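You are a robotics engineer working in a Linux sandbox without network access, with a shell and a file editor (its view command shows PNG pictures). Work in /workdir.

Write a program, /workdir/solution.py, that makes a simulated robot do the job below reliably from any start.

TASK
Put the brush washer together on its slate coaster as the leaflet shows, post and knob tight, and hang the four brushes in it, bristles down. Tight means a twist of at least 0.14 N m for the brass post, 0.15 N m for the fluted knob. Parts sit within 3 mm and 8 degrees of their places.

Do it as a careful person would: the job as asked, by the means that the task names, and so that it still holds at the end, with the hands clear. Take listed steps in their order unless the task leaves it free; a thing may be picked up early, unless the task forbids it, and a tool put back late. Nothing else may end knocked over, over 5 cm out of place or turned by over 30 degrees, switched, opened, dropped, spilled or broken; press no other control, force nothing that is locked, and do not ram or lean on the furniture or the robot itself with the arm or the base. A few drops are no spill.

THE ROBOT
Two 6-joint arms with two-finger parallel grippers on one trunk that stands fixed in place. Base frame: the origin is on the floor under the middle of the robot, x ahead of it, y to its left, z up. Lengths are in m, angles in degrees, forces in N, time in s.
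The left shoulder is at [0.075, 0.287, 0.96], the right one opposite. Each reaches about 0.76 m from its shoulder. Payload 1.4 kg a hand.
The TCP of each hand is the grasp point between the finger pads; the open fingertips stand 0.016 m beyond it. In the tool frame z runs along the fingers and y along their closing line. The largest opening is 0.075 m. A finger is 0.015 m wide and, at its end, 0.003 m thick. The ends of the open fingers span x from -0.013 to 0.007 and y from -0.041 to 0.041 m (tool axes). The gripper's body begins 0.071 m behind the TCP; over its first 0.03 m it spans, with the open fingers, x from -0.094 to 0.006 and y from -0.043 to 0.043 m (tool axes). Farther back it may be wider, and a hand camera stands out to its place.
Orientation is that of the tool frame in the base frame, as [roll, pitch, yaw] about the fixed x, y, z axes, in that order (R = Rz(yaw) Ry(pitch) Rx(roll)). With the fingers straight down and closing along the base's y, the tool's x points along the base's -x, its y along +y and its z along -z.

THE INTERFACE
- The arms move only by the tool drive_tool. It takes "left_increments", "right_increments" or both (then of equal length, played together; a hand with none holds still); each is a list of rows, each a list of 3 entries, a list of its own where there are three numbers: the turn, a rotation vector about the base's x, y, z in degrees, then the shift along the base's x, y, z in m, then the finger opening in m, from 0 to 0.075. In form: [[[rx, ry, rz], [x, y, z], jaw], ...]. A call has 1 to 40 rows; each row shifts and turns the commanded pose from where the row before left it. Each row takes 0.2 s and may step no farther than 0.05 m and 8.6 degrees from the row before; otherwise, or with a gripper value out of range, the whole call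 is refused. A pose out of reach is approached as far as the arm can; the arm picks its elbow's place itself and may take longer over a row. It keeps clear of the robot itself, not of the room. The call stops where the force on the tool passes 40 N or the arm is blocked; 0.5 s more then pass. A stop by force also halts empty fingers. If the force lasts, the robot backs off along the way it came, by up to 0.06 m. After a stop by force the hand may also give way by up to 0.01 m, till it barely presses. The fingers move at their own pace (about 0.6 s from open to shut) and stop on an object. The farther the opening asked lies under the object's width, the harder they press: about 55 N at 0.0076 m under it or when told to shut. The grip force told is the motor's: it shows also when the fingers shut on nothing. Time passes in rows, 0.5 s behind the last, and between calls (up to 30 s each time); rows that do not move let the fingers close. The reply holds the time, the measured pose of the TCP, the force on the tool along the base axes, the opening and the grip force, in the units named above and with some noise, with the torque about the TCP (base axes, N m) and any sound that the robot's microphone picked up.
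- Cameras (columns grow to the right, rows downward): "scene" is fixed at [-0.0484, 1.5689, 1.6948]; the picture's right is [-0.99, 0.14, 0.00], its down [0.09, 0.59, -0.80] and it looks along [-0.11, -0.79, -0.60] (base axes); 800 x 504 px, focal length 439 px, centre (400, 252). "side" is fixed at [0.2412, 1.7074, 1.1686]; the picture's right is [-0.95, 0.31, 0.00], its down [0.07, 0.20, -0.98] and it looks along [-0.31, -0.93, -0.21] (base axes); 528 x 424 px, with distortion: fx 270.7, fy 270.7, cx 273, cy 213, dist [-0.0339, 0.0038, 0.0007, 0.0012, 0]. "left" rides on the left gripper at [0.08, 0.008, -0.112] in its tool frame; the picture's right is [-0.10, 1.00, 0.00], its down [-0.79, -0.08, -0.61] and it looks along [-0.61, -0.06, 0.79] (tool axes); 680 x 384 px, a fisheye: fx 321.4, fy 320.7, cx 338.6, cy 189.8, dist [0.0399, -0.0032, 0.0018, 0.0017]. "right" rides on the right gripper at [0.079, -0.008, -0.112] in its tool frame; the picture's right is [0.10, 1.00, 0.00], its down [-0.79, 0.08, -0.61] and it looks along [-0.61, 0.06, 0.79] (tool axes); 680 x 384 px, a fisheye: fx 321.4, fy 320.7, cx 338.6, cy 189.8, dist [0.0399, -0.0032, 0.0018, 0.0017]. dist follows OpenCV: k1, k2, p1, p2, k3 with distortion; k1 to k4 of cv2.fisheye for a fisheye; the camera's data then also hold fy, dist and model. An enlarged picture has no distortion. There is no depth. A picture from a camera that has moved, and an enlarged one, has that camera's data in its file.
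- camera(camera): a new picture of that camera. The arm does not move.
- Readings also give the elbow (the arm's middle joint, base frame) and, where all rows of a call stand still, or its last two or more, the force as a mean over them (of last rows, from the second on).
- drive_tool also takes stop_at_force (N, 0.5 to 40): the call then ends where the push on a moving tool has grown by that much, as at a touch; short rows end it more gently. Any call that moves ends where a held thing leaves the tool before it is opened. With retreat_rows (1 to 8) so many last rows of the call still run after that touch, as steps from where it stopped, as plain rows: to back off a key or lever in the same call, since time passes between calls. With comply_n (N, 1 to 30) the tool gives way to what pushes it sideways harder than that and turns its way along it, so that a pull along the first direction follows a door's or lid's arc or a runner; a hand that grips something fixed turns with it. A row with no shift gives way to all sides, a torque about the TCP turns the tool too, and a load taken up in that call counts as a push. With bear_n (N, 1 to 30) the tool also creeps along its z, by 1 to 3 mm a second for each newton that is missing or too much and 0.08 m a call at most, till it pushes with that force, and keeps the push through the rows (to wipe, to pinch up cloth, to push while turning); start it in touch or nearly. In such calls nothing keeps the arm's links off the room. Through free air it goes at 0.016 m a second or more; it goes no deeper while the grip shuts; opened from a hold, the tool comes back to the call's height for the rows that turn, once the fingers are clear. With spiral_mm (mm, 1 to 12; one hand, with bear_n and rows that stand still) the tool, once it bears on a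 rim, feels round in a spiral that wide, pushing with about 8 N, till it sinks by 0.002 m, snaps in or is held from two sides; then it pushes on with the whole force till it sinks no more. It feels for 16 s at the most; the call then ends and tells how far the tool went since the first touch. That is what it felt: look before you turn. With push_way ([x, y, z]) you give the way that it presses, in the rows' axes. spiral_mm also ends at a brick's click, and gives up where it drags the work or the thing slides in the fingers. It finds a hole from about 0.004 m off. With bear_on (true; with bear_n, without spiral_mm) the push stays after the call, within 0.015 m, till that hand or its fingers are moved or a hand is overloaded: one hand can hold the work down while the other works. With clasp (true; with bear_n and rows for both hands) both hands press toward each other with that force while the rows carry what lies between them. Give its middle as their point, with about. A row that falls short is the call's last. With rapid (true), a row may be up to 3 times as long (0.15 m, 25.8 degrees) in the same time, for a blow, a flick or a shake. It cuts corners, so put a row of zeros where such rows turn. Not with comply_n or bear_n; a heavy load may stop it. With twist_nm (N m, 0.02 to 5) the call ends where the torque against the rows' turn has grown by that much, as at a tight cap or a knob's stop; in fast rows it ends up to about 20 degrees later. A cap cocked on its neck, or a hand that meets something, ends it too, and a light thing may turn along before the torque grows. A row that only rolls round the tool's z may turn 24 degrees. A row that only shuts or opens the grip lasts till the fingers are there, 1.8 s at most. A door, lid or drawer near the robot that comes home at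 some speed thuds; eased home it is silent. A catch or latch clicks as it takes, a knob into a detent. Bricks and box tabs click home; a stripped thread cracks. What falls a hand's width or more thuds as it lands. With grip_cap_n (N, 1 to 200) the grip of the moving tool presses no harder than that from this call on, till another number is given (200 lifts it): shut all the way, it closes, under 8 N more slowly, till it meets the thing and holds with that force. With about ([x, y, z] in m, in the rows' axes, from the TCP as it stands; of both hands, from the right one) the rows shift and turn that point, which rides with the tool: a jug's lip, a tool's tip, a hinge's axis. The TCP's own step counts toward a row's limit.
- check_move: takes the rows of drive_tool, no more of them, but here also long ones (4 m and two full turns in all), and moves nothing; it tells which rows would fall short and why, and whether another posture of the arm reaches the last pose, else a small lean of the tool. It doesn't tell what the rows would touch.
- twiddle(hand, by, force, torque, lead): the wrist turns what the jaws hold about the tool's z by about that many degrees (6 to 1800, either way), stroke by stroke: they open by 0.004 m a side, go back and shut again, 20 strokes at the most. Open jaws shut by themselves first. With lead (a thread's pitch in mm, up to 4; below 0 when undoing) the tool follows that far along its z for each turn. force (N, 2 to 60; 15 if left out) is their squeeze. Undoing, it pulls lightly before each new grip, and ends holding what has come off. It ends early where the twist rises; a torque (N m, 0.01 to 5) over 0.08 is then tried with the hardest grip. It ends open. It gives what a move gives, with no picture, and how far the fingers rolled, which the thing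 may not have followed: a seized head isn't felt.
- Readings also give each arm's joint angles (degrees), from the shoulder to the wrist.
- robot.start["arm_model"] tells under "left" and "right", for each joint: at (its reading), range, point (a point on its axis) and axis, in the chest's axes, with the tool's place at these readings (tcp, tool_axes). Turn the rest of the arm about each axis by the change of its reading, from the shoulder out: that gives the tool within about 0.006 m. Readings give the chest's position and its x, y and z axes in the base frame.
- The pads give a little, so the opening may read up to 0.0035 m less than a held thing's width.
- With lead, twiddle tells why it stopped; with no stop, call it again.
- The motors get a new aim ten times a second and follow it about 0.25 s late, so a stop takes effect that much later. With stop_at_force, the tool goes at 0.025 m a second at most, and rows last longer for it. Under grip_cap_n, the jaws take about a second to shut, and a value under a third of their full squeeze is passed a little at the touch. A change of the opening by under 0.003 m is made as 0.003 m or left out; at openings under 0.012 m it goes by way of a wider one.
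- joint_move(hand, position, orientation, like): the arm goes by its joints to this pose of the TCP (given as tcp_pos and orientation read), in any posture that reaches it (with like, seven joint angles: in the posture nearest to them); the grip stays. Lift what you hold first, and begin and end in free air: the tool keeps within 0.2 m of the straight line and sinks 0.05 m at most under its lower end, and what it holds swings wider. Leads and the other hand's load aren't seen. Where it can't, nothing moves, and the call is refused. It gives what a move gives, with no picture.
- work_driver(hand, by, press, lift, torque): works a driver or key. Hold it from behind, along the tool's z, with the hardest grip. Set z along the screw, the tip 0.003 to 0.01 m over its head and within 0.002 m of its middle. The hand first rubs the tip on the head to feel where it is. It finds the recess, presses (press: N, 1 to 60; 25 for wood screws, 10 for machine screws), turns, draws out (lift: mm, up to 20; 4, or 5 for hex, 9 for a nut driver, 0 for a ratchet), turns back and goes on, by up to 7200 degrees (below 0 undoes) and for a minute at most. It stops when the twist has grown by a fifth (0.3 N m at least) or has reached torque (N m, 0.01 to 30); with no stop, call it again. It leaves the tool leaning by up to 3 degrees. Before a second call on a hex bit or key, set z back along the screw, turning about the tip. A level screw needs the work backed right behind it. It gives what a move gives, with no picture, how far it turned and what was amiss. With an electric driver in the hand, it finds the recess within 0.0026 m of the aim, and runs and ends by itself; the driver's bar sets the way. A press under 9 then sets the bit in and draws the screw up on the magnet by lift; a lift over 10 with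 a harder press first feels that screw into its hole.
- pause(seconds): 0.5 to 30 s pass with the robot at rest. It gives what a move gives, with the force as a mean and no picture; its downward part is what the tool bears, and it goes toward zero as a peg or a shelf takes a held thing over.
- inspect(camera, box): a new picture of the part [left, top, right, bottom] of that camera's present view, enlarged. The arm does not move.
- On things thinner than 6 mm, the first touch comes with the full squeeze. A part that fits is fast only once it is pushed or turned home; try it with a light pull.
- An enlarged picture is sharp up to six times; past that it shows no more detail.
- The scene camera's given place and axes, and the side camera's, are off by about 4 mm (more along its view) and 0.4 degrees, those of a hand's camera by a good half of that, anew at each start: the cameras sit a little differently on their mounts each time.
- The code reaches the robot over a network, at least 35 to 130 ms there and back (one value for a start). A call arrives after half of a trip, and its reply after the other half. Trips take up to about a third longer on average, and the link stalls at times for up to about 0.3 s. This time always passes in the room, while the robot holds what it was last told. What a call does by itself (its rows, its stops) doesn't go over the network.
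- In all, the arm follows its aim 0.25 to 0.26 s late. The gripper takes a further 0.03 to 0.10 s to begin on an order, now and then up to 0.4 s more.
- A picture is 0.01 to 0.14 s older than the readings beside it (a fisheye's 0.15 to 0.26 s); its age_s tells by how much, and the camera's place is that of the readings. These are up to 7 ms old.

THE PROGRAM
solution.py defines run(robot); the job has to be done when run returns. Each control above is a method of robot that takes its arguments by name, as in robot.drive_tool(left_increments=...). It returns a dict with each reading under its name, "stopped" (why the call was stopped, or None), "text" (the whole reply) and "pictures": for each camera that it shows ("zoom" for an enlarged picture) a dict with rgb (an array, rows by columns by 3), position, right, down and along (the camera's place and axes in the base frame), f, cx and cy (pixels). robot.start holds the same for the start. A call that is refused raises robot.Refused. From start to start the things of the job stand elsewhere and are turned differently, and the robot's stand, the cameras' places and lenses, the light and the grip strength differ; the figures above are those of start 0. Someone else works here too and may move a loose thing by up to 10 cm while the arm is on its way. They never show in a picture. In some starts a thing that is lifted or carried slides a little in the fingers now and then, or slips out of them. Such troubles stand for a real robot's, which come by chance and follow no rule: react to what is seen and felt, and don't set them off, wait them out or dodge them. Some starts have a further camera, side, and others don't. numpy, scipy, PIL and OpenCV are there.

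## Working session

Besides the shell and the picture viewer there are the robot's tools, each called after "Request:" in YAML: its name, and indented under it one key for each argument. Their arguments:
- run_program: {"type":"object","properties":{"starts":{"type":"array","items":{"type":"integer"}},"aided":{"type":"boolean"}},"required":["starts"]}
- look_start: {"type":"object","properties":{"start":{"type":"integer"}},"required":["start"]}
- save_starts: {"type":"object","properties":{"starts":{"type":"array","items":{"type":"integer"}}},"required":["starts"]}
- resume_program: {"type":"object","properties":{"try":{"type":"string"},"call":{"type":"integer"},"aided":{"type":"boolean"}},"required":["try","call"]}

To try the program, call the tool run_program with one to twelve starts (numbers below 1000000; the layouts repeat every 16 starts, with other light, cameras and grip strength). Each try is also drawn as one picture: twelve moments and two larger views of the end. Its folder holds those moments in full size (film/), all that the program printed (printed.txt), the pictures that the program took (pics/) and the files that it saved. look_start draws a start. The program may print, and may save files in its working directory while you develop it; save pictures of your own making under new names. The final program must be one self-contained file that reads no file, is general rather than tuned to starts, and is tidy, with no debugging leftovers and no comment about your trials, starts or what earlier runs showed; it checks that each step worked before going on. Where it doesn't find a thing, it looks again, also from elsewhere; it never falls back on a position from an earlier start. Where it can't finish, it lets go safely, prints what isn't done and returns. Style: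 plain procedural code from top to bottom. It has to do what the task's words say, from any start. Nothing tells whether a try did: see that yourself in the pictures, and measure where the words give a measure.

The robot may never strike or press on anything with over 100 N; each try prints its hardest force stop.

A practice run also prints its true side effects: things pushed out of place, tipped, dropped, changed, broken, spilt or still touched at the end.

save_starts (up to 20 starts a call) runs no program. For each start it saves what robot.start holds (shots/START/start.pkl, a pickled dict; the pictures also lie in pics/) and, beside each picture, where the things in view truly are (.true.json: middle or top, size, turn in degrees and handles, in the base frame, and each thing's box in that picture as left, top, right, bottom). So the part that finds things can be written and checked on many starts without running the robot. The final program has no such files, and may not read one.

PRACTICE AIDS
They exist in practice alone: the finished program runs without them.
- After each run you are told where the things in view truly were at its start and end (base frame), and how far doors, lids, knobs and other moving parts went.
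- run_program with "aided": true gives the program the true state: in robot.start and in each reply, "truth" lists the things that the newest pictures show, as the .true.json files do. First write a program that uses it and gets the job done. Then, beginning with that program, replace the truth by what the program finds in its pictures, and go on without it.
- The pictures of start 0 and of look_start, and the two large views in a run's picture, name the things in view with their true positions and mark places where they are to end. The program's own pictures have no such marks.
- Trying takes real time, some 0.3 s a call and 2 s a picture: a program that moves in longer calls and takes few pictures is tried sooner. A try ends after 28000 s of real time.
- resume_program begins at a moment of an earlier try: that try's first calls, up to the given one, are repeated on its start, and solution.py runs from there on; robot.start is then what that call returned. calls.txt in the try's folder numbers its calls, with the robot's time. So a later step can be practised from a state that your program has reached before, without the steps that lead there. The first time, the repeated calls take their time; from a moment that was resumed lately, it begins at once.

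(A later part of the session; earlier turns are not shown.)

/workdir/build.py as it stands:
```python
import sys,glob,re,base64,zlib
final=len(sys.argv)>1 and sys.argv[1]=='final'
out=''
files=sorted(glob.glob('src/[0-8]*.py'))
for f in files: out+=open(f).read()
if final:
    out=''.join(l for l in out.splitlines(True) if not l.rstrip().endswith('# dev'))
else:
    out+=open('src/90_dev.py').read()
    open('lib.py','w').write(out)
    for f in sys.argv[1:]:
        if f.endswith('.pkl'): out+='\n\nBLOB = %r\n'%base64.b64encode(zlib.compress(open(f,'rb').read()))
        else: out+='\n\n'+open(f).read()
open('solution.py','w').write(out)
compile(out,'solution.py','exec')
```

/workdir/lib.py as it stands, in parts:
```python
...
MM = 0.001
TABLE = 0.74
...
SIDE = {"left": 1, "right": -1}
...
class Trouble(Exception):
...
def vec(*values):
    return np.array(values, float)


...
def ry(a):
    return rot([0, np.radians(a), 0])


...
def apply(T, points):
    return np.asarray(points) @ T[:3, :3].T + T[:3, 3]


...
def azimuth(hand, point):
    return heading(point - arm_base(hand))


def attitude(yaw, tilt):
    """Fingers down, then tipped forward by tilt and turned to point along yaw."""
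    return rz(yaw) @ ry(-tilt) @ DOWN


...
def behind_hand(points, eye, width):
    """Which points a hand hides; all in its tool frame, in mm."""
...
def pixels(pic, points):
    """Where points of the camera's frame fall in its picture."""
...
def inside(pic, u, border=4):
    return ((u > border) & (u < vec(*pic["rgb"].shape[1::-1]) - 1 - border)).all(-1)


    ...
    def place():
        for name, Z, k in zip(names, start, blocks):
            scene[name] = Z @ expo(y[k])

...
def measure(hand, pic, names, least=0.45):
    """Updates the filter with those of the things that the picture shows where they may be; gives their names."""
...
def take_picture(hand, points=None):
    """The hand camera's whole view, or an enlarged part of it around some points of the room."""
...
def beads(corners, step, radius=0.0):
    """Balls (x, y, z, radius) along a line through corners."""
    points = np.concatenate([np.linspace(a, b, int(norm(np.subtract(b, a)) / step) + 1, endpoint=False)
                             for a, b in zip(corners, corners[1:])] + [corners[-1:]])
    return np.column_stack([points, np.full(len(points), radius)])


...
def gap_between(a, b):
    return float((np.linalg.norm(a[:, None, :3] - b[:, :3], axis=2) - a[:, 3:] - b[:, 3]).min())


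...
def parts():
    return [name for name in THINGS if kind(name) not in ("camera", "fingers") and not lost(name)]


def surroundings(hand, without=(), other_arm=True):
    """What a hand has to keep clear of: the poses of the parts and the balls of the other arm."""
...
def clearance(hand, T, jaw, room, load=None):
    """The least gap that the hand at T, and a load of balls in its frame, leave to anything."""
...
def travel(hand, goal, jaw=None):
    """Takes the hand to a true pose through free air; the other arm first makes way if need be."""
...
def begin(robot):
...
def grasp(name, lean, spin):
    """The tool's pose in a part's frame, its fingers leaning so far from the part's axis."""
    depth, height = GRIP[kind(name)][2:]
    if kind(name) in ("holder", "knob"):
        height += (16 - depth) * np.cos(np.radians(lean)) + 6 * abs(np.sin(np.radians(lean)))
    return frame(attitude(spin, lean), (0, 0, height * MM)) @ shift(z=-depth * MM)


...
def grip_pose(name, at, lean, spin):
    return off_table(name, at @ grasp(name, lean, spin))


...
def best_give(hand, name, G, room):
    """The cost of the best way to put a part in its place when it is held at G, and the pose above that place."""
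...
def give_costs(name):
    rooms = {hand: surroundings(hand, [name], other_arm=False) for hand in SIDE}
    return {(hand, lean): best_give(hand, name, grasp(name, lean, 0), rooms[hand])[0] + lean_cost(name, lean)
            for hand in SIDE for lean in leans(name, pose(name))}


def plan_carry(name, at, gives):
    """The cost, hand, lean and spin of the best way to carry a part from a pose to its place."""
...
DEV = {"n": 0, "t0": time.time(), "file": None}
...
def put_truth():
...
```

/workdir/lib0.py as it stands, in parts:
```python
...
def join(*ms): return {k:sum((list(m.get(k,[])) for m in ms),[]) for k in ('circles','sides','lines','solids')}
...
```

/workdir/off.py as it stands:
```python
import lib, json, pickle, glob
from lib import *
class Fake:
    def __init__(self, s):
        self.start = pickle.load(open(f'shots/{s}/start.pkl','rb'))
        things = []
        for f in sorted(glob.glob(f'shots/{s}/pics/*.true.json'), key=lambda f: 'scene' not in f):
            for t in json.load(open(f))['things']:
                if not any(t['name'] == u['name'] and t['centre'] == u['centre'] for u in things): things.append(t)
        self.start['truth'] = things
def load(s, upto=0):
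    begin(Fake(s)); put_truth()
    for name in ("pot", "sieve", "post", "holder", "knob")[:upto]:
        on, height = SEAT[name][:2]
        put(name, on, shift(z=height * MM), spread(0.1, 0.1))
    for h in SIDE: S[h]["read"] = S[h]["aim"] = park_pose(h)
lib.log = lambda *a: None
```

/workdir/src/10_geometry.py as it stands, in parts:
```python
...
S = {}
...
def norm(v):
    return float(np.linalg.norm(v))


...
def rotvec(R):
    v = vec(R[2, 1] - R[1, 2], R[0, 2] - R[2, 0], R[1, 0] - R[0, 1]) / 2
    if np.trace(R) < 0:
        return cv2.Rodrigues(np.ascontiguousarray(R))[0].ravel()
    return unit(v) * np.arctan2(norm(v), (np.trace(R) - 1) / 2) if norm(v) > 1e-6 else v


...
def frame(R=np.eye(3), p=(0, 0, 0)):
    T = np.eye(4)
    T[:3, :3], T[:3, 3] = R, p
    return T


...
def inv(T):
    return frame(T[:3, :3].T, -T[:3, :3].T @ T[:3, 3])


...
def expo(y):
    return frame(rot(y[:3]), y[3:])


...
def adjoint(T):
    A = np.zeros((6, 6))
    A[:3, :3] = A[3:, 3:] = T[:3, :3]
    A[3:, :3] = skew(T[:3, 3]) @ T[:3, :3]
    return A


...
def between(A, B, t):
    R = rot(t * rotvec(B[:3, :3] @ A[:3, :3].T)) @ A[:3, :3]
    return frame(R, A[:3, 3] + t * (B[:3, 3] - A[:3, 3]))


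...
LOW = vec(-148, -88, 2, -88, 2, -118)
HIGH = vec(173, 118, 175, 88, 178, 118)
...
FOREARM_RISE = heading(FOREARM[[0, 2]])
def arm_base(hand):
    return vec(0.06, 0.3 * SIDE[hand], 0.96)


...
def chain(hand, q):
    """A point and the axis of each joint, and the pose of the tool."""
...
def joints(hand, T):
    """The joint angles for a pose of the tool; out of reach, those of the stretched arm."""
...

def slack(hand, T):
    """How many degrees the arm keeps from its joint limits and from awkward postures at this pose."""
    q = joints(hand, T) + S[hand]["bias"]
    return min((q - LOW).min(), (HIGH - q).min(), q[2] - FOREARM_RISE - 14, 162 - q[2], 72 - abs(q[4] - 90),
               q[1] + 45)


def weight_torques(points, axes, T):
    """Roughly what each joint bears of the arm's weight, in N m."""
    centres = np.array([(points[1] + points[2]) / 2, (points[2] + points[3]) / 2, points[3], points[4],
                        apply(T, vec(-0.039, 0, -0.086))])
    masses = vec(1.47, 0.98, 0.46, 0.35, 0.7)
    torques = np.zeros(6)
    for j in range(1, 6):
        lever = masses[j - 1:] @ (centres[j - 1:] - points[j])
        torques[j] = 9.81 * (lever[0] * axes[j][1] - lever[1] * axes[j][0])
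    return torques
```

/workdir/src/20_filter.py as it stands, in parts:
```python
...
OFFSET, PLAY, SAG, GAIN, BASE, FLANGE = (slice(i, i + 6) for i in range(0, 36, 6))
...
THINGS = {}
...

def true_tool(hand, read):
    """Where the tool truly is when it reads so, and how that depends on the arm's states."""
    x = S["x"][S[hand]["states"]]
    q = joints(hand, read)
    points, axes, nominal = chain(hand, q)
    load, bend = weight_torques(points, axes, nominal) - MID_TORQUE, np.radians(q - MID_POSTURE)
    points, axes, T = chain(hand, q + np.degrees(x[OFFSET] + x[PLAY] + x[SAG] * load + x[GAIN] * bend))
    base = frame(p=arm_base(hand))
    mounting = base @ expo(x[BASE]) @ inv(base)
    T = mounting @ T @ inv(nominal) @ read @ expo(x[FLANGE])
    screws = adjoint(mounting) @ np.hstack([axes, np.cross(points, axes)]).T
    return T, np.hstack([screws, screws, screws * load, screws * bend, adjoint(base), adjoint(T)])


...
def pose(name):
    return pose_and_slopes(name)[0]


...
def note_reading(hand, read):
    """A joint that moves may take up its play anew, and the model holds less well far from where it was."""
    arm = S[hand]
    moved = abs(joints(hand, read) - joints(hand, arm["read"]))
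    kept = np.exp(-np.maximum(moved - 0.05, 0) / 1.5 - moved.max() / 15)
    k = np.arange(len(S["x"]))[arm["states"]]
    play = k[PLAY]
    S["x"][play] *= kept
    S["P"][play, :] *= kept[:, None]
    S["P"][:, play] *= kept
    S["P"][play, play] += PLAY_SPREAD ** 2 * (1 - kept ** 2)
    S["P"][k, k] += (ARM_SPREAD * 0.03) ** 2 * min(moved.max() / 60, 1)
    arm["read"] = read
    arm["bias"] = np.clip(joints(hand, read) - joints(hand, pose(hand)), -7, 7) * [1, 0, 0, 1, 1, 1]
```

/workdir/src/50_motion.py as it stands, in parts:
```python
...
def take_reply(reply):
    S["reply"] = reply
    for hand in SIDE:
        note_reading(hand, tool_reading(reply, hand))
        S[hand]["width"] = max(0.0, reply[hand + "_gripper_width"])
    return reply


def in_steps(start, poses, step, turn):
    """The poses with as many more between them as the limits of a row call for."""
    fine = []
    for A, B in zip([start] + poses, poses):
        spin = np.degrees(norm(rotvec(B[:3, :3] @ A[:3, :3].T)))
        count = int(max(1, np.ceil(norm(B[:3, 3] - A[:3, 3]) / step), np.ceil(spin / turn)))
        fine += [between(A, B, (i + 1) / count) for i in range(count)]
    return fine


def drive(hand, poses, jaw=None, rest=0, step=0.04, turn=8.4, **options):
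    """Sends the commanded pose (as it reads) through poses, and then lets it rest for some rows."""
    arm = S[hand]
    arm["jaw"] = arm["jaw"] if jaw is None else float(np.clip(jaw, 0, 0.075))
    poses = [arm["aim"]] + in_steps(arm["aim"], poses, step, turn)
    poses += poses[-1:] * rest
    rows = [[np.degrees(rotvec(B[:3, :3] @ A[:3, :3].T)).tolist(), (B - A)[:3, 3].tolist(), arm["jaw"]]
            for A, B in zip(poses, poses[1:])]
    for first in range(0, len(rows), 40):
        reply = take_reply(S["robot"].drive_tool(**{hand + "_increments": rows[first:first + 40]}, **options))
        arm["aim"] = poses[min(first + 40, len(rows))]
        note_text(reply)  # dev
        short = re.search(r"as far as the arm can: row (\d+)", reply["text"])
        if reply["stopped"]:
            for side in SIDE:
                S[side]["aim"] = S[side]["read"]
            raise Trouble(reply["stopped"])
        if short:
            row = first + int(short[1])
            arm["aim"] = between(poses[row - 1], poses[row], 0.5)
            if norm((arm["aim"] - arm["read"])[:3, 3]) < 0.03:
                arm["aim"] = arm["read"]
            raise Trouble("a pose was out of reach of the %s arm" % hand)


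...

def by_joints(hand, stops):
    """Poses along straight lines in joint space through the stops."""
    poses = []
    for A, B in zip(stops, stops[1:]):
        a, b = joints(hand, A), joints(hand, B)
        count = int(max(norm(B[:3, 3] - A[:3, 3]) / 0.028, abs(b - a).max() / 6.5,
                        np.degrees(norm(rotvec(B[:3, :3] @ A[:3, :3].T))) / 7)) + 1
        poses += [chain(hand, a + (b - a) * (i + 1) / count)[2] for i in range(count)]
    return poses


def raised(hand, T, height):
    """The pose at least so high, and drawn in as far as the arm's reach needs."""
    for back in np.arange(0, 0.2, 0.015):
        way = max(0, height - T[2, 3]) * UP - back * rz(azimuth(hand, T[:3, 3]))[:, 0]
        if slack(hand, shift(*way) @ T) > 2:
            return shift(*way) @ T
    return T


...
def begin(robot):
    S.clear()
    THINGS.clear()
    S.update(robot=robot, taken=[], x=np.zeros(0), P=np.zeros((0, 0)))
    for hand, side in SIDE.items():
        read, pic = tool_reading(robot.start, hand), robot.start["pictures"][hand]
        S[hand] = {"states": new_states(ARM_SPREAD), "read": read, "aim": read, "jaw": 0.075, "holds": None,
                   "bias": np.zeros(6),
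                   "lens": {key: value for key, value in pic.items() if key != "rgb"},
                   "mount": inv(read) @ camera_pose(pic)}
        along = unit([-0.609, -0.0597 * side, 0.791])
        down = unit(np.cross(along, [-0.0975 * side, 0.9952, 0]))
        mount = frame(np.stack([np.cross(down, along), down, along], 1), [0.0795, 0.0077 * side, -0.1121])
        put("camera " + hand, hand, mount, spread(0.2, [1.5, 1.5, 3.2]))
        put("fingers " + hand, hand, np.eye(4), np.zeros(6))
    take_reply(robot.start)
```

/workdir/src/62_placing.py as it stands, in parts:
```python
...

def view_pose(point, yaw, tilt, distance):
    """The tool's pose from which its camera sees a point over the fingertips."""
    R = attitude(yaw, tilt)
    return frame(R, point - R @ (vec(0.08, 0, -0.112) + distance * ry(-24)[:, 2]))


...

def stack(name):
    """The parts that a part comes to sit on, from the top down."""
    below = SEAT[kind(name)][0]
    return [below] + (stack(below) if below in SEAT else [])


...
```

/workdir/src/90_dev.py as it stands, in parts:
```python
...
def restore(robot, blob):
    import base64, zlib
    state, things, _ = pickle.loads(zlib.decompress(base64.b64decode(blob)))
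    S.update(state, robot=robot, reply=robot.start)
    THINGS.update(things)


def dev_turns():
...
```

```bash
cd /workdir && python3 - <<'E'
import re
s=open('src/10_geometry.py').read()
old=s[s.index('def slack(hand, T):'):s.index('def weight_torques')]
new='''def posture(hand, T):
    """The joint angles that the arm reads when its tool truly is at T."""
    return joints(hand, inv(S[hand]["mounting"]) @ T) + S[hand]["bias"]


def slack(hand, T):
    """How many degrees the arm keeps from its joint limits and from awkward postures at this pose."""
    q = posture(hand, T)
    return min((q - LOW).min(), (HIGH - q).min(), (q[2] - FOREARM_RISE - 20) * 0.6, 162 - q[2], 72 - abs(q[4] - 90),
               q[1] + 45)


'''
s=s.replace(old,new)
open('src/10_geometry.py','w').write(s)
s=open('src/20_filter.py').read()
s=s.replace('''    base = frame(p=arm_base(hand))
    mounting = base @ expo(x[BASE]) @ inv(base)
    T = mounting @ T @ inv(nominal) @ read @ expo(x[FLANGE])
    screws = adjoint(mounting) @ np.hstack([axes, np.cross(points, axes)]).T
    return T, np.hstack([screws, screws, screws * load, screws * bend, adjoint(base), adjoint(T)])
''','''    T = mounting(hand) @ T @ inv(nominal) @ read @ expo(x[FLANGE])
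    screws = adjoint(mounting(hand)) @ np.hstack([axes, np.cross(points, axes)]).T
    return T, np.hstack([screws, screws, screws * load, screws * bend, adjoint(frame(p=arm_base(hand))), adjoint(T)])
''')
s=s.replace('''def true_tool(hand, read):''','''def mounting(hand):
    """How the arm's foot stands off its nominal place."""
    base = frame(p=arm_base(hand))
    return base @ expo(S["x"][S[hand]["states"]][BASE]) @ inv(base)


def true_tool(hand, read):''')
s=s.replace('''    arm["read"] = read
    arm["bias"] = np.clip(joints(hand, read) - joints(hand, pose(hand)), -7, 7) * [1, 0, 0, 1, 1, 1]''','''    arm["read"], arm["mounting"] = read, mounting(hand)
    arm["bias"] = np.clip(joints(hand, read) - joints(hand, inv(arm["mounting"]) @ pose(hand)), -6, 6)''')
open('src/20_filter.py','w').write(s)
s=open('src/50_motion.py').read()
s=s.replace('''                   "bias": np.zeros(6),
''','')
old=s[s.index('def in_steps'):s.index('def drive(')]
new='''def in_steps(hand, poses, step, turn):
    """The poses with as many more between them as a row's limits, and a nearly stretched arm, call for."""
    fine = poses[:1]
    stretch = [1 / np.sin(np.radians(np.clip(joints(hand, T)[2] - FOREARM_RISE, 12, 90))) for T in poses]
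    for A, B, change in zip(poses, poses[1:], np.diff(stretch)):
        spin = np.degrees(norm(rotvec(B[:3, :3] @ A[:3, :3].T)))
        count = int(np.ceil(max(1, norm(B[:3, 3] - A[:3, 3]) / step, spin / turn, abs(change) / 0.12)))
        fine += [between(A, B, (i + 1) / count) for i in range(count)]
    return fine


'''
s=s.replace(old,new)
s=s.replace('poses = [arm["aim"]] + in_steps(arm["aim"], poses, step, turn)','poses = in_steps(hand, [arm["aim"]] + poses, step, turn)')
old=s[s.index('def by_joints'):s.index('def raised')]
new='''def by_joints(hand, stops):
    """Poses along straight lines in joint space through the stops."""
    poses, foot = [], S[hand]["mounting"]
    for A, B in zip(stops, stops[1:]):
        a, b = joints(hand, inv(foot) @ A), joints(hand, inv(foot) @ B)
        count = int(max(norm(B[:3, 3] - A[:3, 3]) / 0.028, abs(b - a).max() / 6.5,
                        np.degrees(norm(rotvec(B[:3, :3] @ A[:3, :3].T))) / 7)) + 1
        poses += [foot @ chain(hand, a + (b - a) * (i + 1) / count)[2] for i in range(count)]
    return poses


'''
s=s.replace(old,new)
open('src/50_motion.py','w').write(s)
E
cat >> src/90_dev.py <<'E'
E
python3 - <<'E'
s=open('/workdir/src/90_dev.py').read()
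s=s.replace('''    THINGS.update(things)
''','''    THINGS.update(things)
    take_reply(robot.start)
''')
open('/workdir/src/90_dev.py','w').write(s)
E
python3 build.py dev/x2.py; cat > t.py <<'E'
from off import *
import time
for s in range(16):
    out=[]
    for i,n in enumerate(("pot","sieve","post","holder","knob")):
        load(s,i)
        g=give_costs(n); c,h,l,sp=plan_carry(n,pose(n),g)
        if c<np.inf:
            bend=posture(h,grip_pose(n,pose(n),l,sp))[2]-FOREARM_RISE
            b2=posture(h,best_give(h,n,grasp(n,l,0),surroundings(h,[n],False))[1])[2]-FOREARM_RISE
            out.append("%s %.1f %s %d b%.0f/%.0f"%(n,c,h[0],l,bend,b2))
        else: out.append(n+" INF")
    print(s," | ".join(out))
E
python3 t.py
```

```text
0 pot 0.2 r 30 b59/97 | sieve 1.0 l 35 b55/92 | post 0.7 l 25 b51/77 | holder 0.0 l 20 b104/58 | knob 1.6 r 20 b84/71
1 pot 0.4 l 10 b130/95 | sieve 0.3 l 20 b57/103 | post 0.6 l 20 b94/102 | holder 0.0 l 20 b115/92 | knob 1.8 r 30 b50/79
2 pot 0.1 l 15 b129/81 | sieve 0.3 l 20 b110/84 | post 0.6 l 20 b100/83 | holder 0.0 l 20 b112/74 | knob 1.6 r 20 b59/75
3 pot 0.3 r 30 b52/108 | sieve 0.4 l 20 b82/111 | post 0.7 l 15 b121/105 | holder 0.0 l 20 b86/101 | knob 1.6 l 20 b69/103
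4 pot 0.1 l 15 b123/85 | sieve 0.3 l 20 b93/87 | post 0.6 l 15 b66/80 | holder 0.0 l 20 b121/77 | knob 2.4 r 40 b47/84
5 pot 0.1 l 15 b127/86 | sieve 0.3 l 20 b79/89 | post 0.7 l 15 b71/81 | holder 0.0 l 20 b90/79 | knob 1.7 r 25 b65/58
6 pot 0.1 r 15 b126/79 | sieve 0.3 r 20 b76/82 | post 1.8 r 50 b52/119 | holder 0.0 r 20 b82/72 | knob 1.7 r 15 b130/66
7 pot 0.1 l 25 b124/56 | sieve 0.4 l 25 b73/52 | post 0.6 l 25 b58/50 | holder 0.2 l 30 b100/51 | knob 2.0 l 35 b52/63
8 pot 0.2 r 30 b53/76 | sieve 0.3 l 20 b118/71 | post 0.6 l 15 b95/61 | holder 0.0 l 20 b89/60 | knob 4.5 r 50 b102/95
9 pot 0.0 l 20 b121/75 | sieve 1.0 l 35 b55/93 | post 0.6 l 20 b88/70 | holder 0.0 l 20 b89/60 | knob 2.6 r 45 b51/79
10 pot 0.0 l 20 b124/67 | sieve 0.3 l 20 b85/63 | post 0.7 l 15 b99/52 | holder 0.0 l 20 b94/51 | knob 1.6 l 20 b112/53
11 pot 0.9 r 40 b51/108 | sieve 0.3 l 20 b110/69 | post 0.6 l 20 b78/68 | holder 0.0 l 20 b100/58 | knob 1.6 l 20 b122/60
12 pot 0.0 l 20 b122/52 | sieve 0.3 l 20 b81/47 | post 0.7 l 25 b107/57 | holder 0.2 l 30 b57/57 | knob 1.7 l 25 b50/48
13 pot 1.0 l 45 b113/50 | sieve 0.5 r 30 b56/69 | post 1.7 l 45 b85/46 | holder 2.1 l 50 b127/49 | knob 2.6 r 45 b51/85
14 pot 0.0 l 15 b123/58 | sieve 0.3 l 20 b62/63 | post 0.6 l 20 b107/62 | holder 0.0 l 20 b107/51 | knob 1.6 l 20 b57/54
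15 pot 0.1 r 20 b59/68 | sieve 0.3 l 20 b116/66 | post 0.6 l 20 b129/65 | holder 3.5 r 50 b46/99 | knob 1.7 r 20 b104/54
```

```bash
cd /workdir && python3 - <<'E'
s=open('src/62_placing.py').read()
old=s[s.index('def view_pose'):s.index('def stack(')]
s=s.replace(old,'')
open('src/62_placing.py','w').write(s)
open('src/55_finding.py','w').write('''

# ---------------------------------------------------------------- finding things

LOOKOUTS = [vec(x, y * side, TABLE) for x, y in ((0.42, 0.1), (0.42, 0.4), (0.27, 0.1), (0.27, 0.4), (0.56, 0.2))
            for side in (1, -1)]


def views(hand, point, slant):
    """Poses from which a hand's camera sees a point over the fingertips, best first; slant is the tilt wished for."""
    room, options = surroundings(hand), []
    tilts = slant + vec(-30, -15, 0, 15)
    for turn, tilt, distance in itertools.product(range(-90, 91, 15), tilts, (0.26, 0.32, 0.38, 0.46)):
        R = attitude(azimuth(hand, point) + turn, tilt)
        eye = point - distance * R @ ry(-22)[:, 2]
        T = frame(R, eye - R @ THINGS["camera " + hand]["at"][:3, 3])
        if T[2, 3] > 0.9 and T[0, 3] < 0.55 and slack(hand, T) > 6 and clearance(hand, T, 0.075, room) > 0.03:
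            blocked = max(0, 0.04 - gap_between(beads([eye, point], 0.02), room["arm"]))
            options.append((distance / 0.1 + blocked / 0.008 + (turn / 60) ** 2 + ((tilt - slant) / 20) ** 2, T))
    return sorted(options, key=cost)
''')
E
python3 build.py dev/x2.py; cat > t.py <<'E'
from off import *
import itertools,time
load(0)
for n in parts(): THINGS[n]['lost']=True
def cover(h,T):
    cam=T@THINGS['camera '+h]['at']
    g=np.array([(x,y,0.75) for x in np.arange(0.19,0.7,0.03) for y in np.arange(0.66,-0.67,-0.03)])
    loc=apply(inv(cam),g); pic=dict(S['left']['lens'],rgb=np.zeros((384,680,3)))
    ok=inside(pic,pixels(pic,loc),25)&(loc[:,2]>0)&(np.linalg.norm(loc,axis=1)<0.55)
    ok&=~behind_hand(apply(inv(T),g)/MM,inv(T)[:3,:3]@(cam[:3,3]-T[:3,3])/MM,75)
    return ok
seen=0
for p in LOOKOUTS:
    h='left' if p[1]>0 else 'right'
    t=time.time(); v=views(h,p,0)
    T=v[0][1]; seen=seen+cover(h,T)
    print(p,len(v),'%.1f'%v[0][0],T[:3,3],posture(h,T),(seen>0).mean(),time.time()-t)
print('\n'.join(''.join('%d'%v for v in row) for row in seen.reshape(17,-1)[::-1]))
E
python3 t.py
```

```text
[0.42 0.1  0.74] 47 3.2 [0.38 0.11 0.92] [30.12 33.01 74.5  72.49 90.    1.06] 0.3058823529411765 0.06061220169067383
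[ 0.42 -0.1   0.74] 47 3.2 [ 0.38 -0.11  0.92] [30.12 33.01 74.5  72.49 90.    1.06] 0.49673202614379086 0.05720782279968262
[0.42 0.4  0.74] 63 3.2 [0.38 0.38 0.92] [-14.35  24.08  87.92  68.    90.     1.17] 0.6287581699346405 0.0705111026763916
[ 0.42 -0.4   0.74] 63 3.2 [ 0.38 -0.38  0.92] [-14.35  24.08  87.92  68.    90.     1.17] 0.7607843137254902 0.0665898323059082
[0.27 0.1  0.74] 54 3.2 [0.24 0.12 0.92] [ 45.1    6.12 110.84  63.04  90.     1.5 ] 0.7660130718954249 0.06830358505249023
[ 0.27 -0.1   0.74] 54 3.2 [ 0.24 -0.12  0.92] [ 45.1    6.12 110.84  63.04  90.     1.5 ] 0.7660130718954249 0.0680694580078125
[0.27 0.4  0.74] 55 3.3 [0.23 0.39 0.92] [-23.41  -6.83 123.71  63.13  90.   -12.95] 0.8352941176470589 0.07100200653076172
[ 0.27 -0.4   0.74] 55 3.3 [ 0.24 -0.37  0.92] [-23.9   -5.95 122.93  63.02  90.    16.56] 0.9045751633986928 0.07082986831665039
[0.56 0.2  0.74] 21 3.8 [0.47 0.21 0.91] [12.35 30.47 81.54 53.   90.27  1.01] 0.9163398692810457 0.030060768127441406
[ 0.56 -0.2   0.74] 21 3.8 [ 0.47 -0.21  0.91] [12.35 30.47 81.54 53.   90.27  1.01] 0.9241830065359478 0.03320741653442383
001111223332212213333101333312212233322111000
000122223333223334333343333433433333322221000
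000122223344333454344545443565444433322220000
000012223344334455455565565665544443322210000
000012223345344554455666665566554443322200000
110000334455344555465666664666554443333100011
111101222444334556556686655666544333122111111
111112122334334456556887655655544422221222111
111112222333234566466786664665543322222222211
211111222223334555767877767555444312222222211
222111222222344446577757775644444222222222111
222221222111133334455555444433332111222221111
222221011111223333345555432233322111111111111
221111111111222333334554322222222111111000011
111111111111222233333342222221112111111111111
111111111111222223444423333211111011111111111
111111110000022223444322333222220001111111111
```

```bash
cd /workdir && cat > dev/x4.py <<'E'
def run(robot):
    begin(robot); put_truth()
    out = {"start": {k: v for k, v in robot.start.items()}, "views": []}
    for p in LOOKOUTS + [vec(0.54, 0.42, TABLE), vec(0.54, -0.42, TABLE)]:
        h = "left" if p[1] > 0 else "right"
        travel(h, views(h, p, 0)[0][1], 0.075)
        pic = take_picture(h)
        tr = DEV["truth"]
        measure(h, pic, ["fingers " + h])
        measure(h, pic, [n for n in parts() if n != "block"])
        out["views"].append({"hand": h, "pic": {k: v for k, v in pic.items() if k not in ("log", "field", "dev", "grain")}, "truth": tr,
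                             "cam": pose("camera " + h), "reads": {s: S[s]["read"] for s in SIDE}})
    pickle.dump(out, open("survey.pkl", "wb"))
E
python3 build.py dev/x4.py
```

```text
(no output)
```

Request:
run_program:
  starts: [0,1,2,3,4,5,6,7]
  aided: true

```text
start 0: the program ran to its end; ended at 40 s after 24 calls; force stops 0; side effects: none; picture: runs/022_start0/film.png
truly, at the start (base frame, m): slate coaster middle [0.388, -0.022, 0.751], turned 1.0 degrees; steel rinsing pot middle [0.593, -0.163, 0.768], turned -94.0 degrees; sieve plate middle [0.557, -0.002, 0.76], turned 24.0 degrees; brush holder middle [0.438, 0.276, 0.751], turned 58.0 degrees; wash brush middle [0.487, -0.272, 0.76], turned -97.0 degrees; wash brush middle [0.482, -0.316, 0.76], turned -97.0 degrees; wash brush middle [0.476, -0.36, 0.76], turned -97.0 degrees; wash brush middle [0.47, -0.403, 0.76], turned -97.0 degrees; brass post middle [0.599, 0.276, 0.788], turned -87.0 degrees; fluted knob middle [0.489, -0.187, 0.749], turned -84.0 degrees; brush rest middle [0.479, -0.338, 0.751], turned -7.0 degrees
truly, at the end (base frame, m): slate coaster middle [0.388, -0.022, 0.751], turned 1.0 degrees; steel rinsing pot middle [0.593, -0.163, 0.768], turned -94.0 degrees; sieve plate middle [0.557, -0.002, 0.76], turned 24.0 degrees; brush holder middle [0.438, 0.276, 0.751], turned 58.0 degrees; wash brush middle [0.487, -0.272, 0.76], turned -97.0 degrees; wash brush middle [0.482, -0.316, 0.76], turned -97.0 degrees; wash brush middle [0.476, -0.36, 0.76], turned -97.0 degrees; wash brush middle [0.47, -0.403, 0.76], turned -97.0 degrees; brass post middle [0.599, 0.276, 0.788], turned -87.0 degrees; fluted knob middle [0.489, -0.187,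 0.749], turned -84.0 degrees; brush rest middle [0.479, -0.338, 0.751], turned -7.0 degrees; post block middle [0.599, 0.276, 0.752], turned -87.0 degrees; leaflet middle [0.799, 0.223, 0.873], turned -101.0 degrees

start 1: the program ran to its end; ended at 39 s after 24 calls; force stops 0; side effects: none; picture: runs/022_start1/film.png
truly, at the start (base frame, m): slate coaster middle [0.323, 0.071, 0.751], turned 25.0 degrees; steel rinsing pot middle [0.283, 0.27, 0.768], turned 178.0 degrees; sieve plate middle [0.54, 0.122, 0.76], turned 137.0 degrees; brush holder middle [0.369, 0.433, 0.751], turned -172.0 degrees; wash brush middle [0.422, -0.112, 0.76], turned -85.0 degrees; wash brush middle [0.426, -0.156, 0.76], turned -85.0 degrees; wash brush middle [0.429, -0.2, 0.76], turned -85.0 degrees; wash brush middle [0.433, -0.244, 0.76], turned -85.0 degrees; brass post middle [0.466, 0.339, 0.788], turned -52.0 degrees; fluted knob middle [0.579, -0.057, 0.749], turned -153.0 degrees; post block middle [0.466, 0.339, 0.752], turned -52.0 degrees; brush rest middle [0.427, -0.178, 0.751], turned 5.0 degrees
truly, at the end (base frame, m): slate coaster middle [0.323, 0.071, 0.751], turned 25.0 degrees; steel rinsing pot middle [0.283, 0.27, 0.768], turned 178.0 degrees; sieve plate middle [0.54, 0.122, 0.76], turned 137.0 degrees; brush holder middle [0.369, 0.433, 0.751], turned -172.0 degrees; wash brush middle [0.422, -0.112, 0.76], turned -85.0 degrees; wash brush middle [0.426, -0.156, 0.76], turned -85.0 degrees; wash brush middle [0.429, -0.2, 0.76], turned -85.0 degrees; wash brush middle [0.433, -0.244, 0.76], turned -85.0 degrees; brass post middle [0.466, 0.339, 0.788], turned -52.0 degrees; fluted knob middle [0.579, -0.057,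 0.749], turned -153.0 degrees; post block middle [0.466, 0.339, 0.752], turned -52.0 degrees; leaflet middle [0.702, 0.439, 0.873], turned -98.0 degrees; brush rest middle [0.427, -0.178, 0.751], turned 5.0 degrees

start 2: the program ran to its end; ended at 38 s after 24 calls; force stops 0; side effects: none; picture: runs/022_start2/film.png
truly, at the start (base frame, m): slate coaster middle [0.35, 0.003, 0.751], turned 74.0 degrees; steel rinsing pot middle [0.304, 0.358, 0.768], turned 173.0 degrees; sieve plate middle [0.388, 0.171, 0.76], turned -73.0 degrees; brush holder middle [0.316, 0.538, 0.751], turned -95.0 degrees; wash brush middle [0.414, -0.187, 0.76], turned -85.0 degrees; wash brush middle [0.417, -0.231, 0.76], turned -85.0 degrees; wash brush middle [0.421, -0.275, 0.76], turned -85.0 degrees; wash brush middle [0.424, -0.318, 0.76], turned -85.0 degrees; brass post middle [0.432, 0.397, 0.788], turned -62.0 degrees; fluted knob middle [0.474, 0.0, 0.749], turned 1.0 degrees; post block middle [0.432, 0.397, 0.752], turned -62.0 degrees; leaflet middle [0.608, 0.316, 0.873], turned -83.0 degrees; brush rest middle [0.419, -0.253, 0.751], turned 5.0 degrees
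truly, at the end (base frame, m): slate coaster middle [0.35, 0.003, 0.751], turned 74.0 degrees; steel rinsing pot middle [0.304, 0.358, 0.768], turned 173.0 degrees; sieve plate middle [0.388, 0.171, 0.76], turned -73.0 degrees; brush holder middle [0.316, 0.538, 0.751], turned -95.0 degrees; wash brush middle [0.414, -0.187, 0.76], turned -85.0 degrees; wash brush middle [0.417, -0.231, 0.76], turned -85.0 degrees; wash brush middle [0.421, -0.275, 0.76], turned -85.0 degrees; wash brush middle [0.424, -0.318, 0.76], turned -85.0 degrees; brass post middle [0.432, 0.397, 0.788], turned -62.0 degrees; fluted knob middle [0.474, 0.0, 0.749], turned 1.0 degrees; post block middle [0.432, 0.397, 0.752], turned -62.0 degrees; leaflet middle [0.608, 0.316, 0.873], turned -83.0 degrees; brush rest middle [0.419, -0.253, 0.751], turned 5.0 degrees

start 3: the program ran to its end; ended at 39 s after 24 calls; force stops 0; side effects: none; picture: runs/022_start3/film.png
truly, at the start (base frame, m): slate coaster middle [0.238, 0.044, 0.751], turned 83.0 degrees; steel rinsing pot middle [0.227, 0.236, 0.768], turned 118.0 degrees; sieve plate middle [0.467, 0.116, 0.76], turned 8.0 degrees; brush holder middle [0.441, 0.516, 0.751], turned 179.0 degrees; wash brush middle [0.433, -0.179, 0.76], turned -97.0 degrees; wash brush middle [0.427, -0.222, 0.76], turned -97.0 degrees; wash brush middle [0.422, -0.266, 0.76], turned -97.0 degrees; wash brush middle [0.417, -0.31, 0.76], turned -97.0 degrees; brass post middle [0.34, 0.284, 0.788], turned -90.0 degrees; fluted knob middle [0.401, -0.049, 0.749], turned -168.0 degrees; post block middle [0.34, 0.284, 0.752], turned -90.0 degrees; brush rest middle [0.425, -0.244, 0.751], turned -7.0 degrees
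truly, at the end (base frame, m): slate coaster middle [0.238, 0.044, 0.751], turned 83.0 degrees; steel rinsing pot middle [0.227, 0.236, 0.768], turned 118.0 degrees; sieve plate middle [0.467, 0.116, 0.76], turned 8.0 degrees; brush holder middle [0.441, 0.516, 0.751], turned 179.0 degrees; wash brush middle [0.433, -0.179, 0.76], turned -97.0 degrees; wash brush middle [0.427, -0.222, 0.76], turned -97.0 degrees; wash brush middle [0.422, -0.266, 0.76], turned -97.0 degrees; wash brush middle [0.417, -0.31, 0.76], turned -97.0 degrees; brass post middle [0.34, 0.284, 0.788], turned -90.0 degrees; fluted knob middle [0.401, -0.049, 0.749], turned -168.0 degrees; leaflet middle [0.646, 0.391, 0.873], turned -85.0 degrees; brush rest middle [0.425, -0.244, 0.751], turned -7.0 degrees; post block middle [0.34, 0.284, 0.752], turned -90.0 degrees

start 4: the program ran to its end; ended at 40 s after 24 calls; force stops 0; side effects: none; picture: runs/022_start4/film.png
truly, at the start (base frame, m): slate coaster middle [0.385, 0.06, 0.751], turned -43.0 degrees; steel rinsing pot middle [0.331, 0.241, 0.768], turned 101.0 degrees; sieve plate middle [0.472, 0.268, 0.76], turned 76.0 degrees; brush holder middle [0.361, 0.384, 0.751], turned 165.0 degrees; wash brush middle [0.554, -0.111, 0.76], turned -92.0 degrees; wash brush middle [0.552, -0.154, 0.76], turned -92.0 degrees; wash brush middle [0.55, -0.198, 0.76], turned -92.0 degrees; wash brush middle [0.548, -0.242, 0.76], turned -92.0 degrees; brass post middle [0.522, 0.371, 0.788], turned -130.0 degrees; fluted knob middle [0.601, -0.001, 0.749], turned 171.0 degrees; post block middle [0.522, 0.371, 0.752], turned -130.0 degrees; brush rest middle [0.551, -0.176, 0.751], turned -2.0 degrees
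truly, at the end (base frame, m): slate coaster middle [0.385, 0.06, 0.751], turned -43.0 degrees; steel rinsing pot middle [0.331, 0.241, 0.768], turned 101.0 degrees; sieve plate middle [0.472, 0.268, 0.76], turned 76.0 degrees; brush holder middle [0.361, 0.384, 0.751], turned 165.0 degrees; wash brush middle [0.554, -0.111, 0.76], turned -92.0 degrees; wash brush middle [0.552, -0.154, 0.76], turned -92.0 degrees; wash brush middle [0.55, -0.198, 0.76], turned -92.0 degrees; wash brush middle [0.548, -0.242, 0.76], turned -92.0 degrees; brass post middle [0.522, 0.371, 0.788], turned -130.0 degrees; fluted knob middle [0.601, -0.001, 0.749], turned 171.0 degrees; post block middle [0.522, 0.371, 0.752], turned -130.0 degrees; brush rest middle [0.551, -0.176, 0.751], turned -2.0 degrees; leaflet middle [0.717, 0.271, 0.873], turned -91.0 degrees

start 5: the program ran to its end; ended at 38 s after 24 calls; force stops 0; side effects: none; picture: runs/022_start5/film.png
truly, at the start (base frame, m): slate coaster middle [0.384, 0.067, 0.751], turned -92.0 degrees; steel rinsing pot middle [0.309, 0.235, 0.768], turned 4.0 degrees; sieve plate middle [0.512, 0.232, 0.76], turned -8.0 degrees; brush holder middle [0.455, 0.458, 0.751], turned -123.0 degrees; wash brush middle [0.378, -0.152, 0.76], turned -122.0 degrees; wash brush middle [0.355, -0.189, 0.76], turned -122.0 degrees; wash brush middle [0.332, -0.227, 0.76], turned -122.0 degrees; wash brush middle [0.309, -0.264, 0.76], turned -122.0 degrees; brass post middle [0.51, 0.36, 0.788], turned -90.0 degrees; fluted knob middle [0.52, -0.063, 0.749], turned -55.0 degrees; brush rest middle [0.343, -0.208, 0.751], turned -32.0 degrees; post block middle [0.51, 0.36, 0.752], turned -90.0 degrees
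truly, at the end (base frame, m): slate coaster middle [0.384, 0.067, 0.751], turned -92.0 degrees; steel rinsing pot middle [0.309, 0.235, 0.768], turned 4.0 degrees; sieve plate middle [0.512, 0.232, 0.76], turned -8.0 degrees; brush holder middle [0.455, 0.458, 0.751], turned -123.0 degrees; wash brush middle [0.378, -0.152, 0.76], turned -122.0 degrees; wash brush middle [0.355, -0.189, 0.76], turned -122.0 degrees; wash brush middle [0.332, -0.227, 0.76], turned -122.0 degrees; wash brush middle [0.309, -0.264, 0.76], turned -122.0 degrees; brass post middle [0.51, 0.36, 0.788], turned -90.0 degrees; fluted knob middle [0.52, -0.063, 0.749], turned -55.0 degrees; post block middle [0.51, 0.36, 0.752], turned -90.0 degrees; brush rest middle [0.343, -0.208, 0.751], turned -32.0 degrees; leaflet middle [0.766, 0.253, 0.873], turned -86.0 degrees

start 6: the program ran to its end; ended at 42 s after 24 calls; force stops 0; side effects: none; picture: runs/022_start6/film.png
truly, at the start (base frame, m): slate coaster middle [0.47, -0.202, 0.751], turned -4.0 degrees; steel rinsing pot middle [0.277, -0.153, 0.768], turned -99.0 degrees; sieve plate middle [0.407, 0.01, 0.76], turned -104.0 degrees; brush holder middle [0.288, 0.088, 0.751], turned -81.0 degrees; wash brush middle [0.432, -0.369, 0.76], turned -87.0 degrees; wash brush middle [0.434, -0.413, 0.76], turned -87.0 degrees; wash brush middle [0.436, -0.457, 0.76], turned -87.0 degrees; wash brush middle [0.438, -0.501, 0.76], turned -87.0 degrees; brass post middle [0.558, 0.105, 0.788], turned -87.0 degrees; fluted knob middle [0.313, -0.326, 0.749], turned 98.0 degrees; brush rest middle [0.435, -0.435, 0.751], turned 3.0 degrees; post block middle [0.558, 0.105, 0.752], turned -87.0 degrees
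truly, at the end (base frame, m): slate coaster middle [0.47, -0.202, 0.751], turned -4.0 degrees; steel rinsing pot middle [0.277, -0.153, 0.768], turned -99.0 degrees; sieve plate middle [0.407, 0.01, 0.76], turned -104.0 degrees; wash brush middle [0.432, -0.369, 0.76], turned -87.0 degrees; wash brush middle [0.434, -0.413, 0.76], turned -87.0 degrees; wash brush middle [0.436, -0.457, 0.76], turned -87.0 degrees; wash brush middle [0.438, -0.501, 0.76], turned -87.0 degrees; brass post middle [0.558, 0.105, 0.788], turned -87.0 degrees; fluted knob middle [0.313, -0.326, 0.749], turned 98.0 degrees; brush rest middle [0.435, -0.435, 0.751], turned 3.0 degrees; post block middle [0.558, 0.105, 0.752], turned -87.0 degrees; leaflet middle [0.746, 0.068, 0.873], turned -88.0 degrees

start 7: the program ran to its end; ended at 38 s after 24 calls; force stops 0; side effects: none; picture: runs/022_start7/film.png
truly, at the start (base frame, m): slate coaster middle [0.467, -0.032, 0.751], turned 180.0 degrees; steel rinsing pot middle [0.371, 0.253, 0.768], turned 32.0 degrees; sieve plate middle [0.547, 0.211, 0.76], turned -128.0 degrees; brush holder middle [0.451, 0.492, 0.751], turned -68.0 degrees; wash brush middle [0.412, -0.22, 0.76], turned -84.0 degrees; wash brush middle [0.417, -0.264, 0.76], turned -84.0 degrees; wash brush middle [0.422, -0.307, 0.76], turned -84.0 degrees; wash brush middle [0.426, -0.351, 0.76], turned -84.0 degrees; brass post middle [0.584, 0.377, 0.788], turned -122.0 degrees; fluted knob middle [0.606, 0.08, 0.749], turned -14.0 degrees; brush rest middle [0.419, -0.286, 0.751], turned 6.0 degrees; post block middle [0.584, 0.377, 0.752], turned -122.0 degrees
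truly, at the end (base frame, m): slate coaster middle [0.467, -0.032, 0.751], turned 180.0 degrees; steel rinsing pot middle [0.371, 0.253, 0.768], turned 32.0 degrees; sieve plate middle [0.547, 0.211, 0.76], turned -128.0 degrees; brush holder middle [0.451, 0.492, 0.751], turned -68.0 degrees; wash brush middle [0.412, -0.22, 0.76], turned -84.0 degrees; wash brush middle [0.417, -0.264, 0.76], turned -84.0 degrees; wash brush middle [0.422, -0.307, 0.76], turned -84.0 degrees; wash brush middle [0.426, -0.351, 0.76], turned -84.0 degrees; brass post middle [0.584, 0.377, 0.788], turned -122.0 degrees; fluted knob middle [0.606, 0.08, 0.749], turned -14.0 degrees; brush rest middle [0.419, -0.286, 0.751], turned 6.0 degrees; post block middle [0.584, 0.377, 0.752], turned -122.0 degrees; leaflet middle [0.796, 0.265, 0.873], turned -101.0 degrees
```

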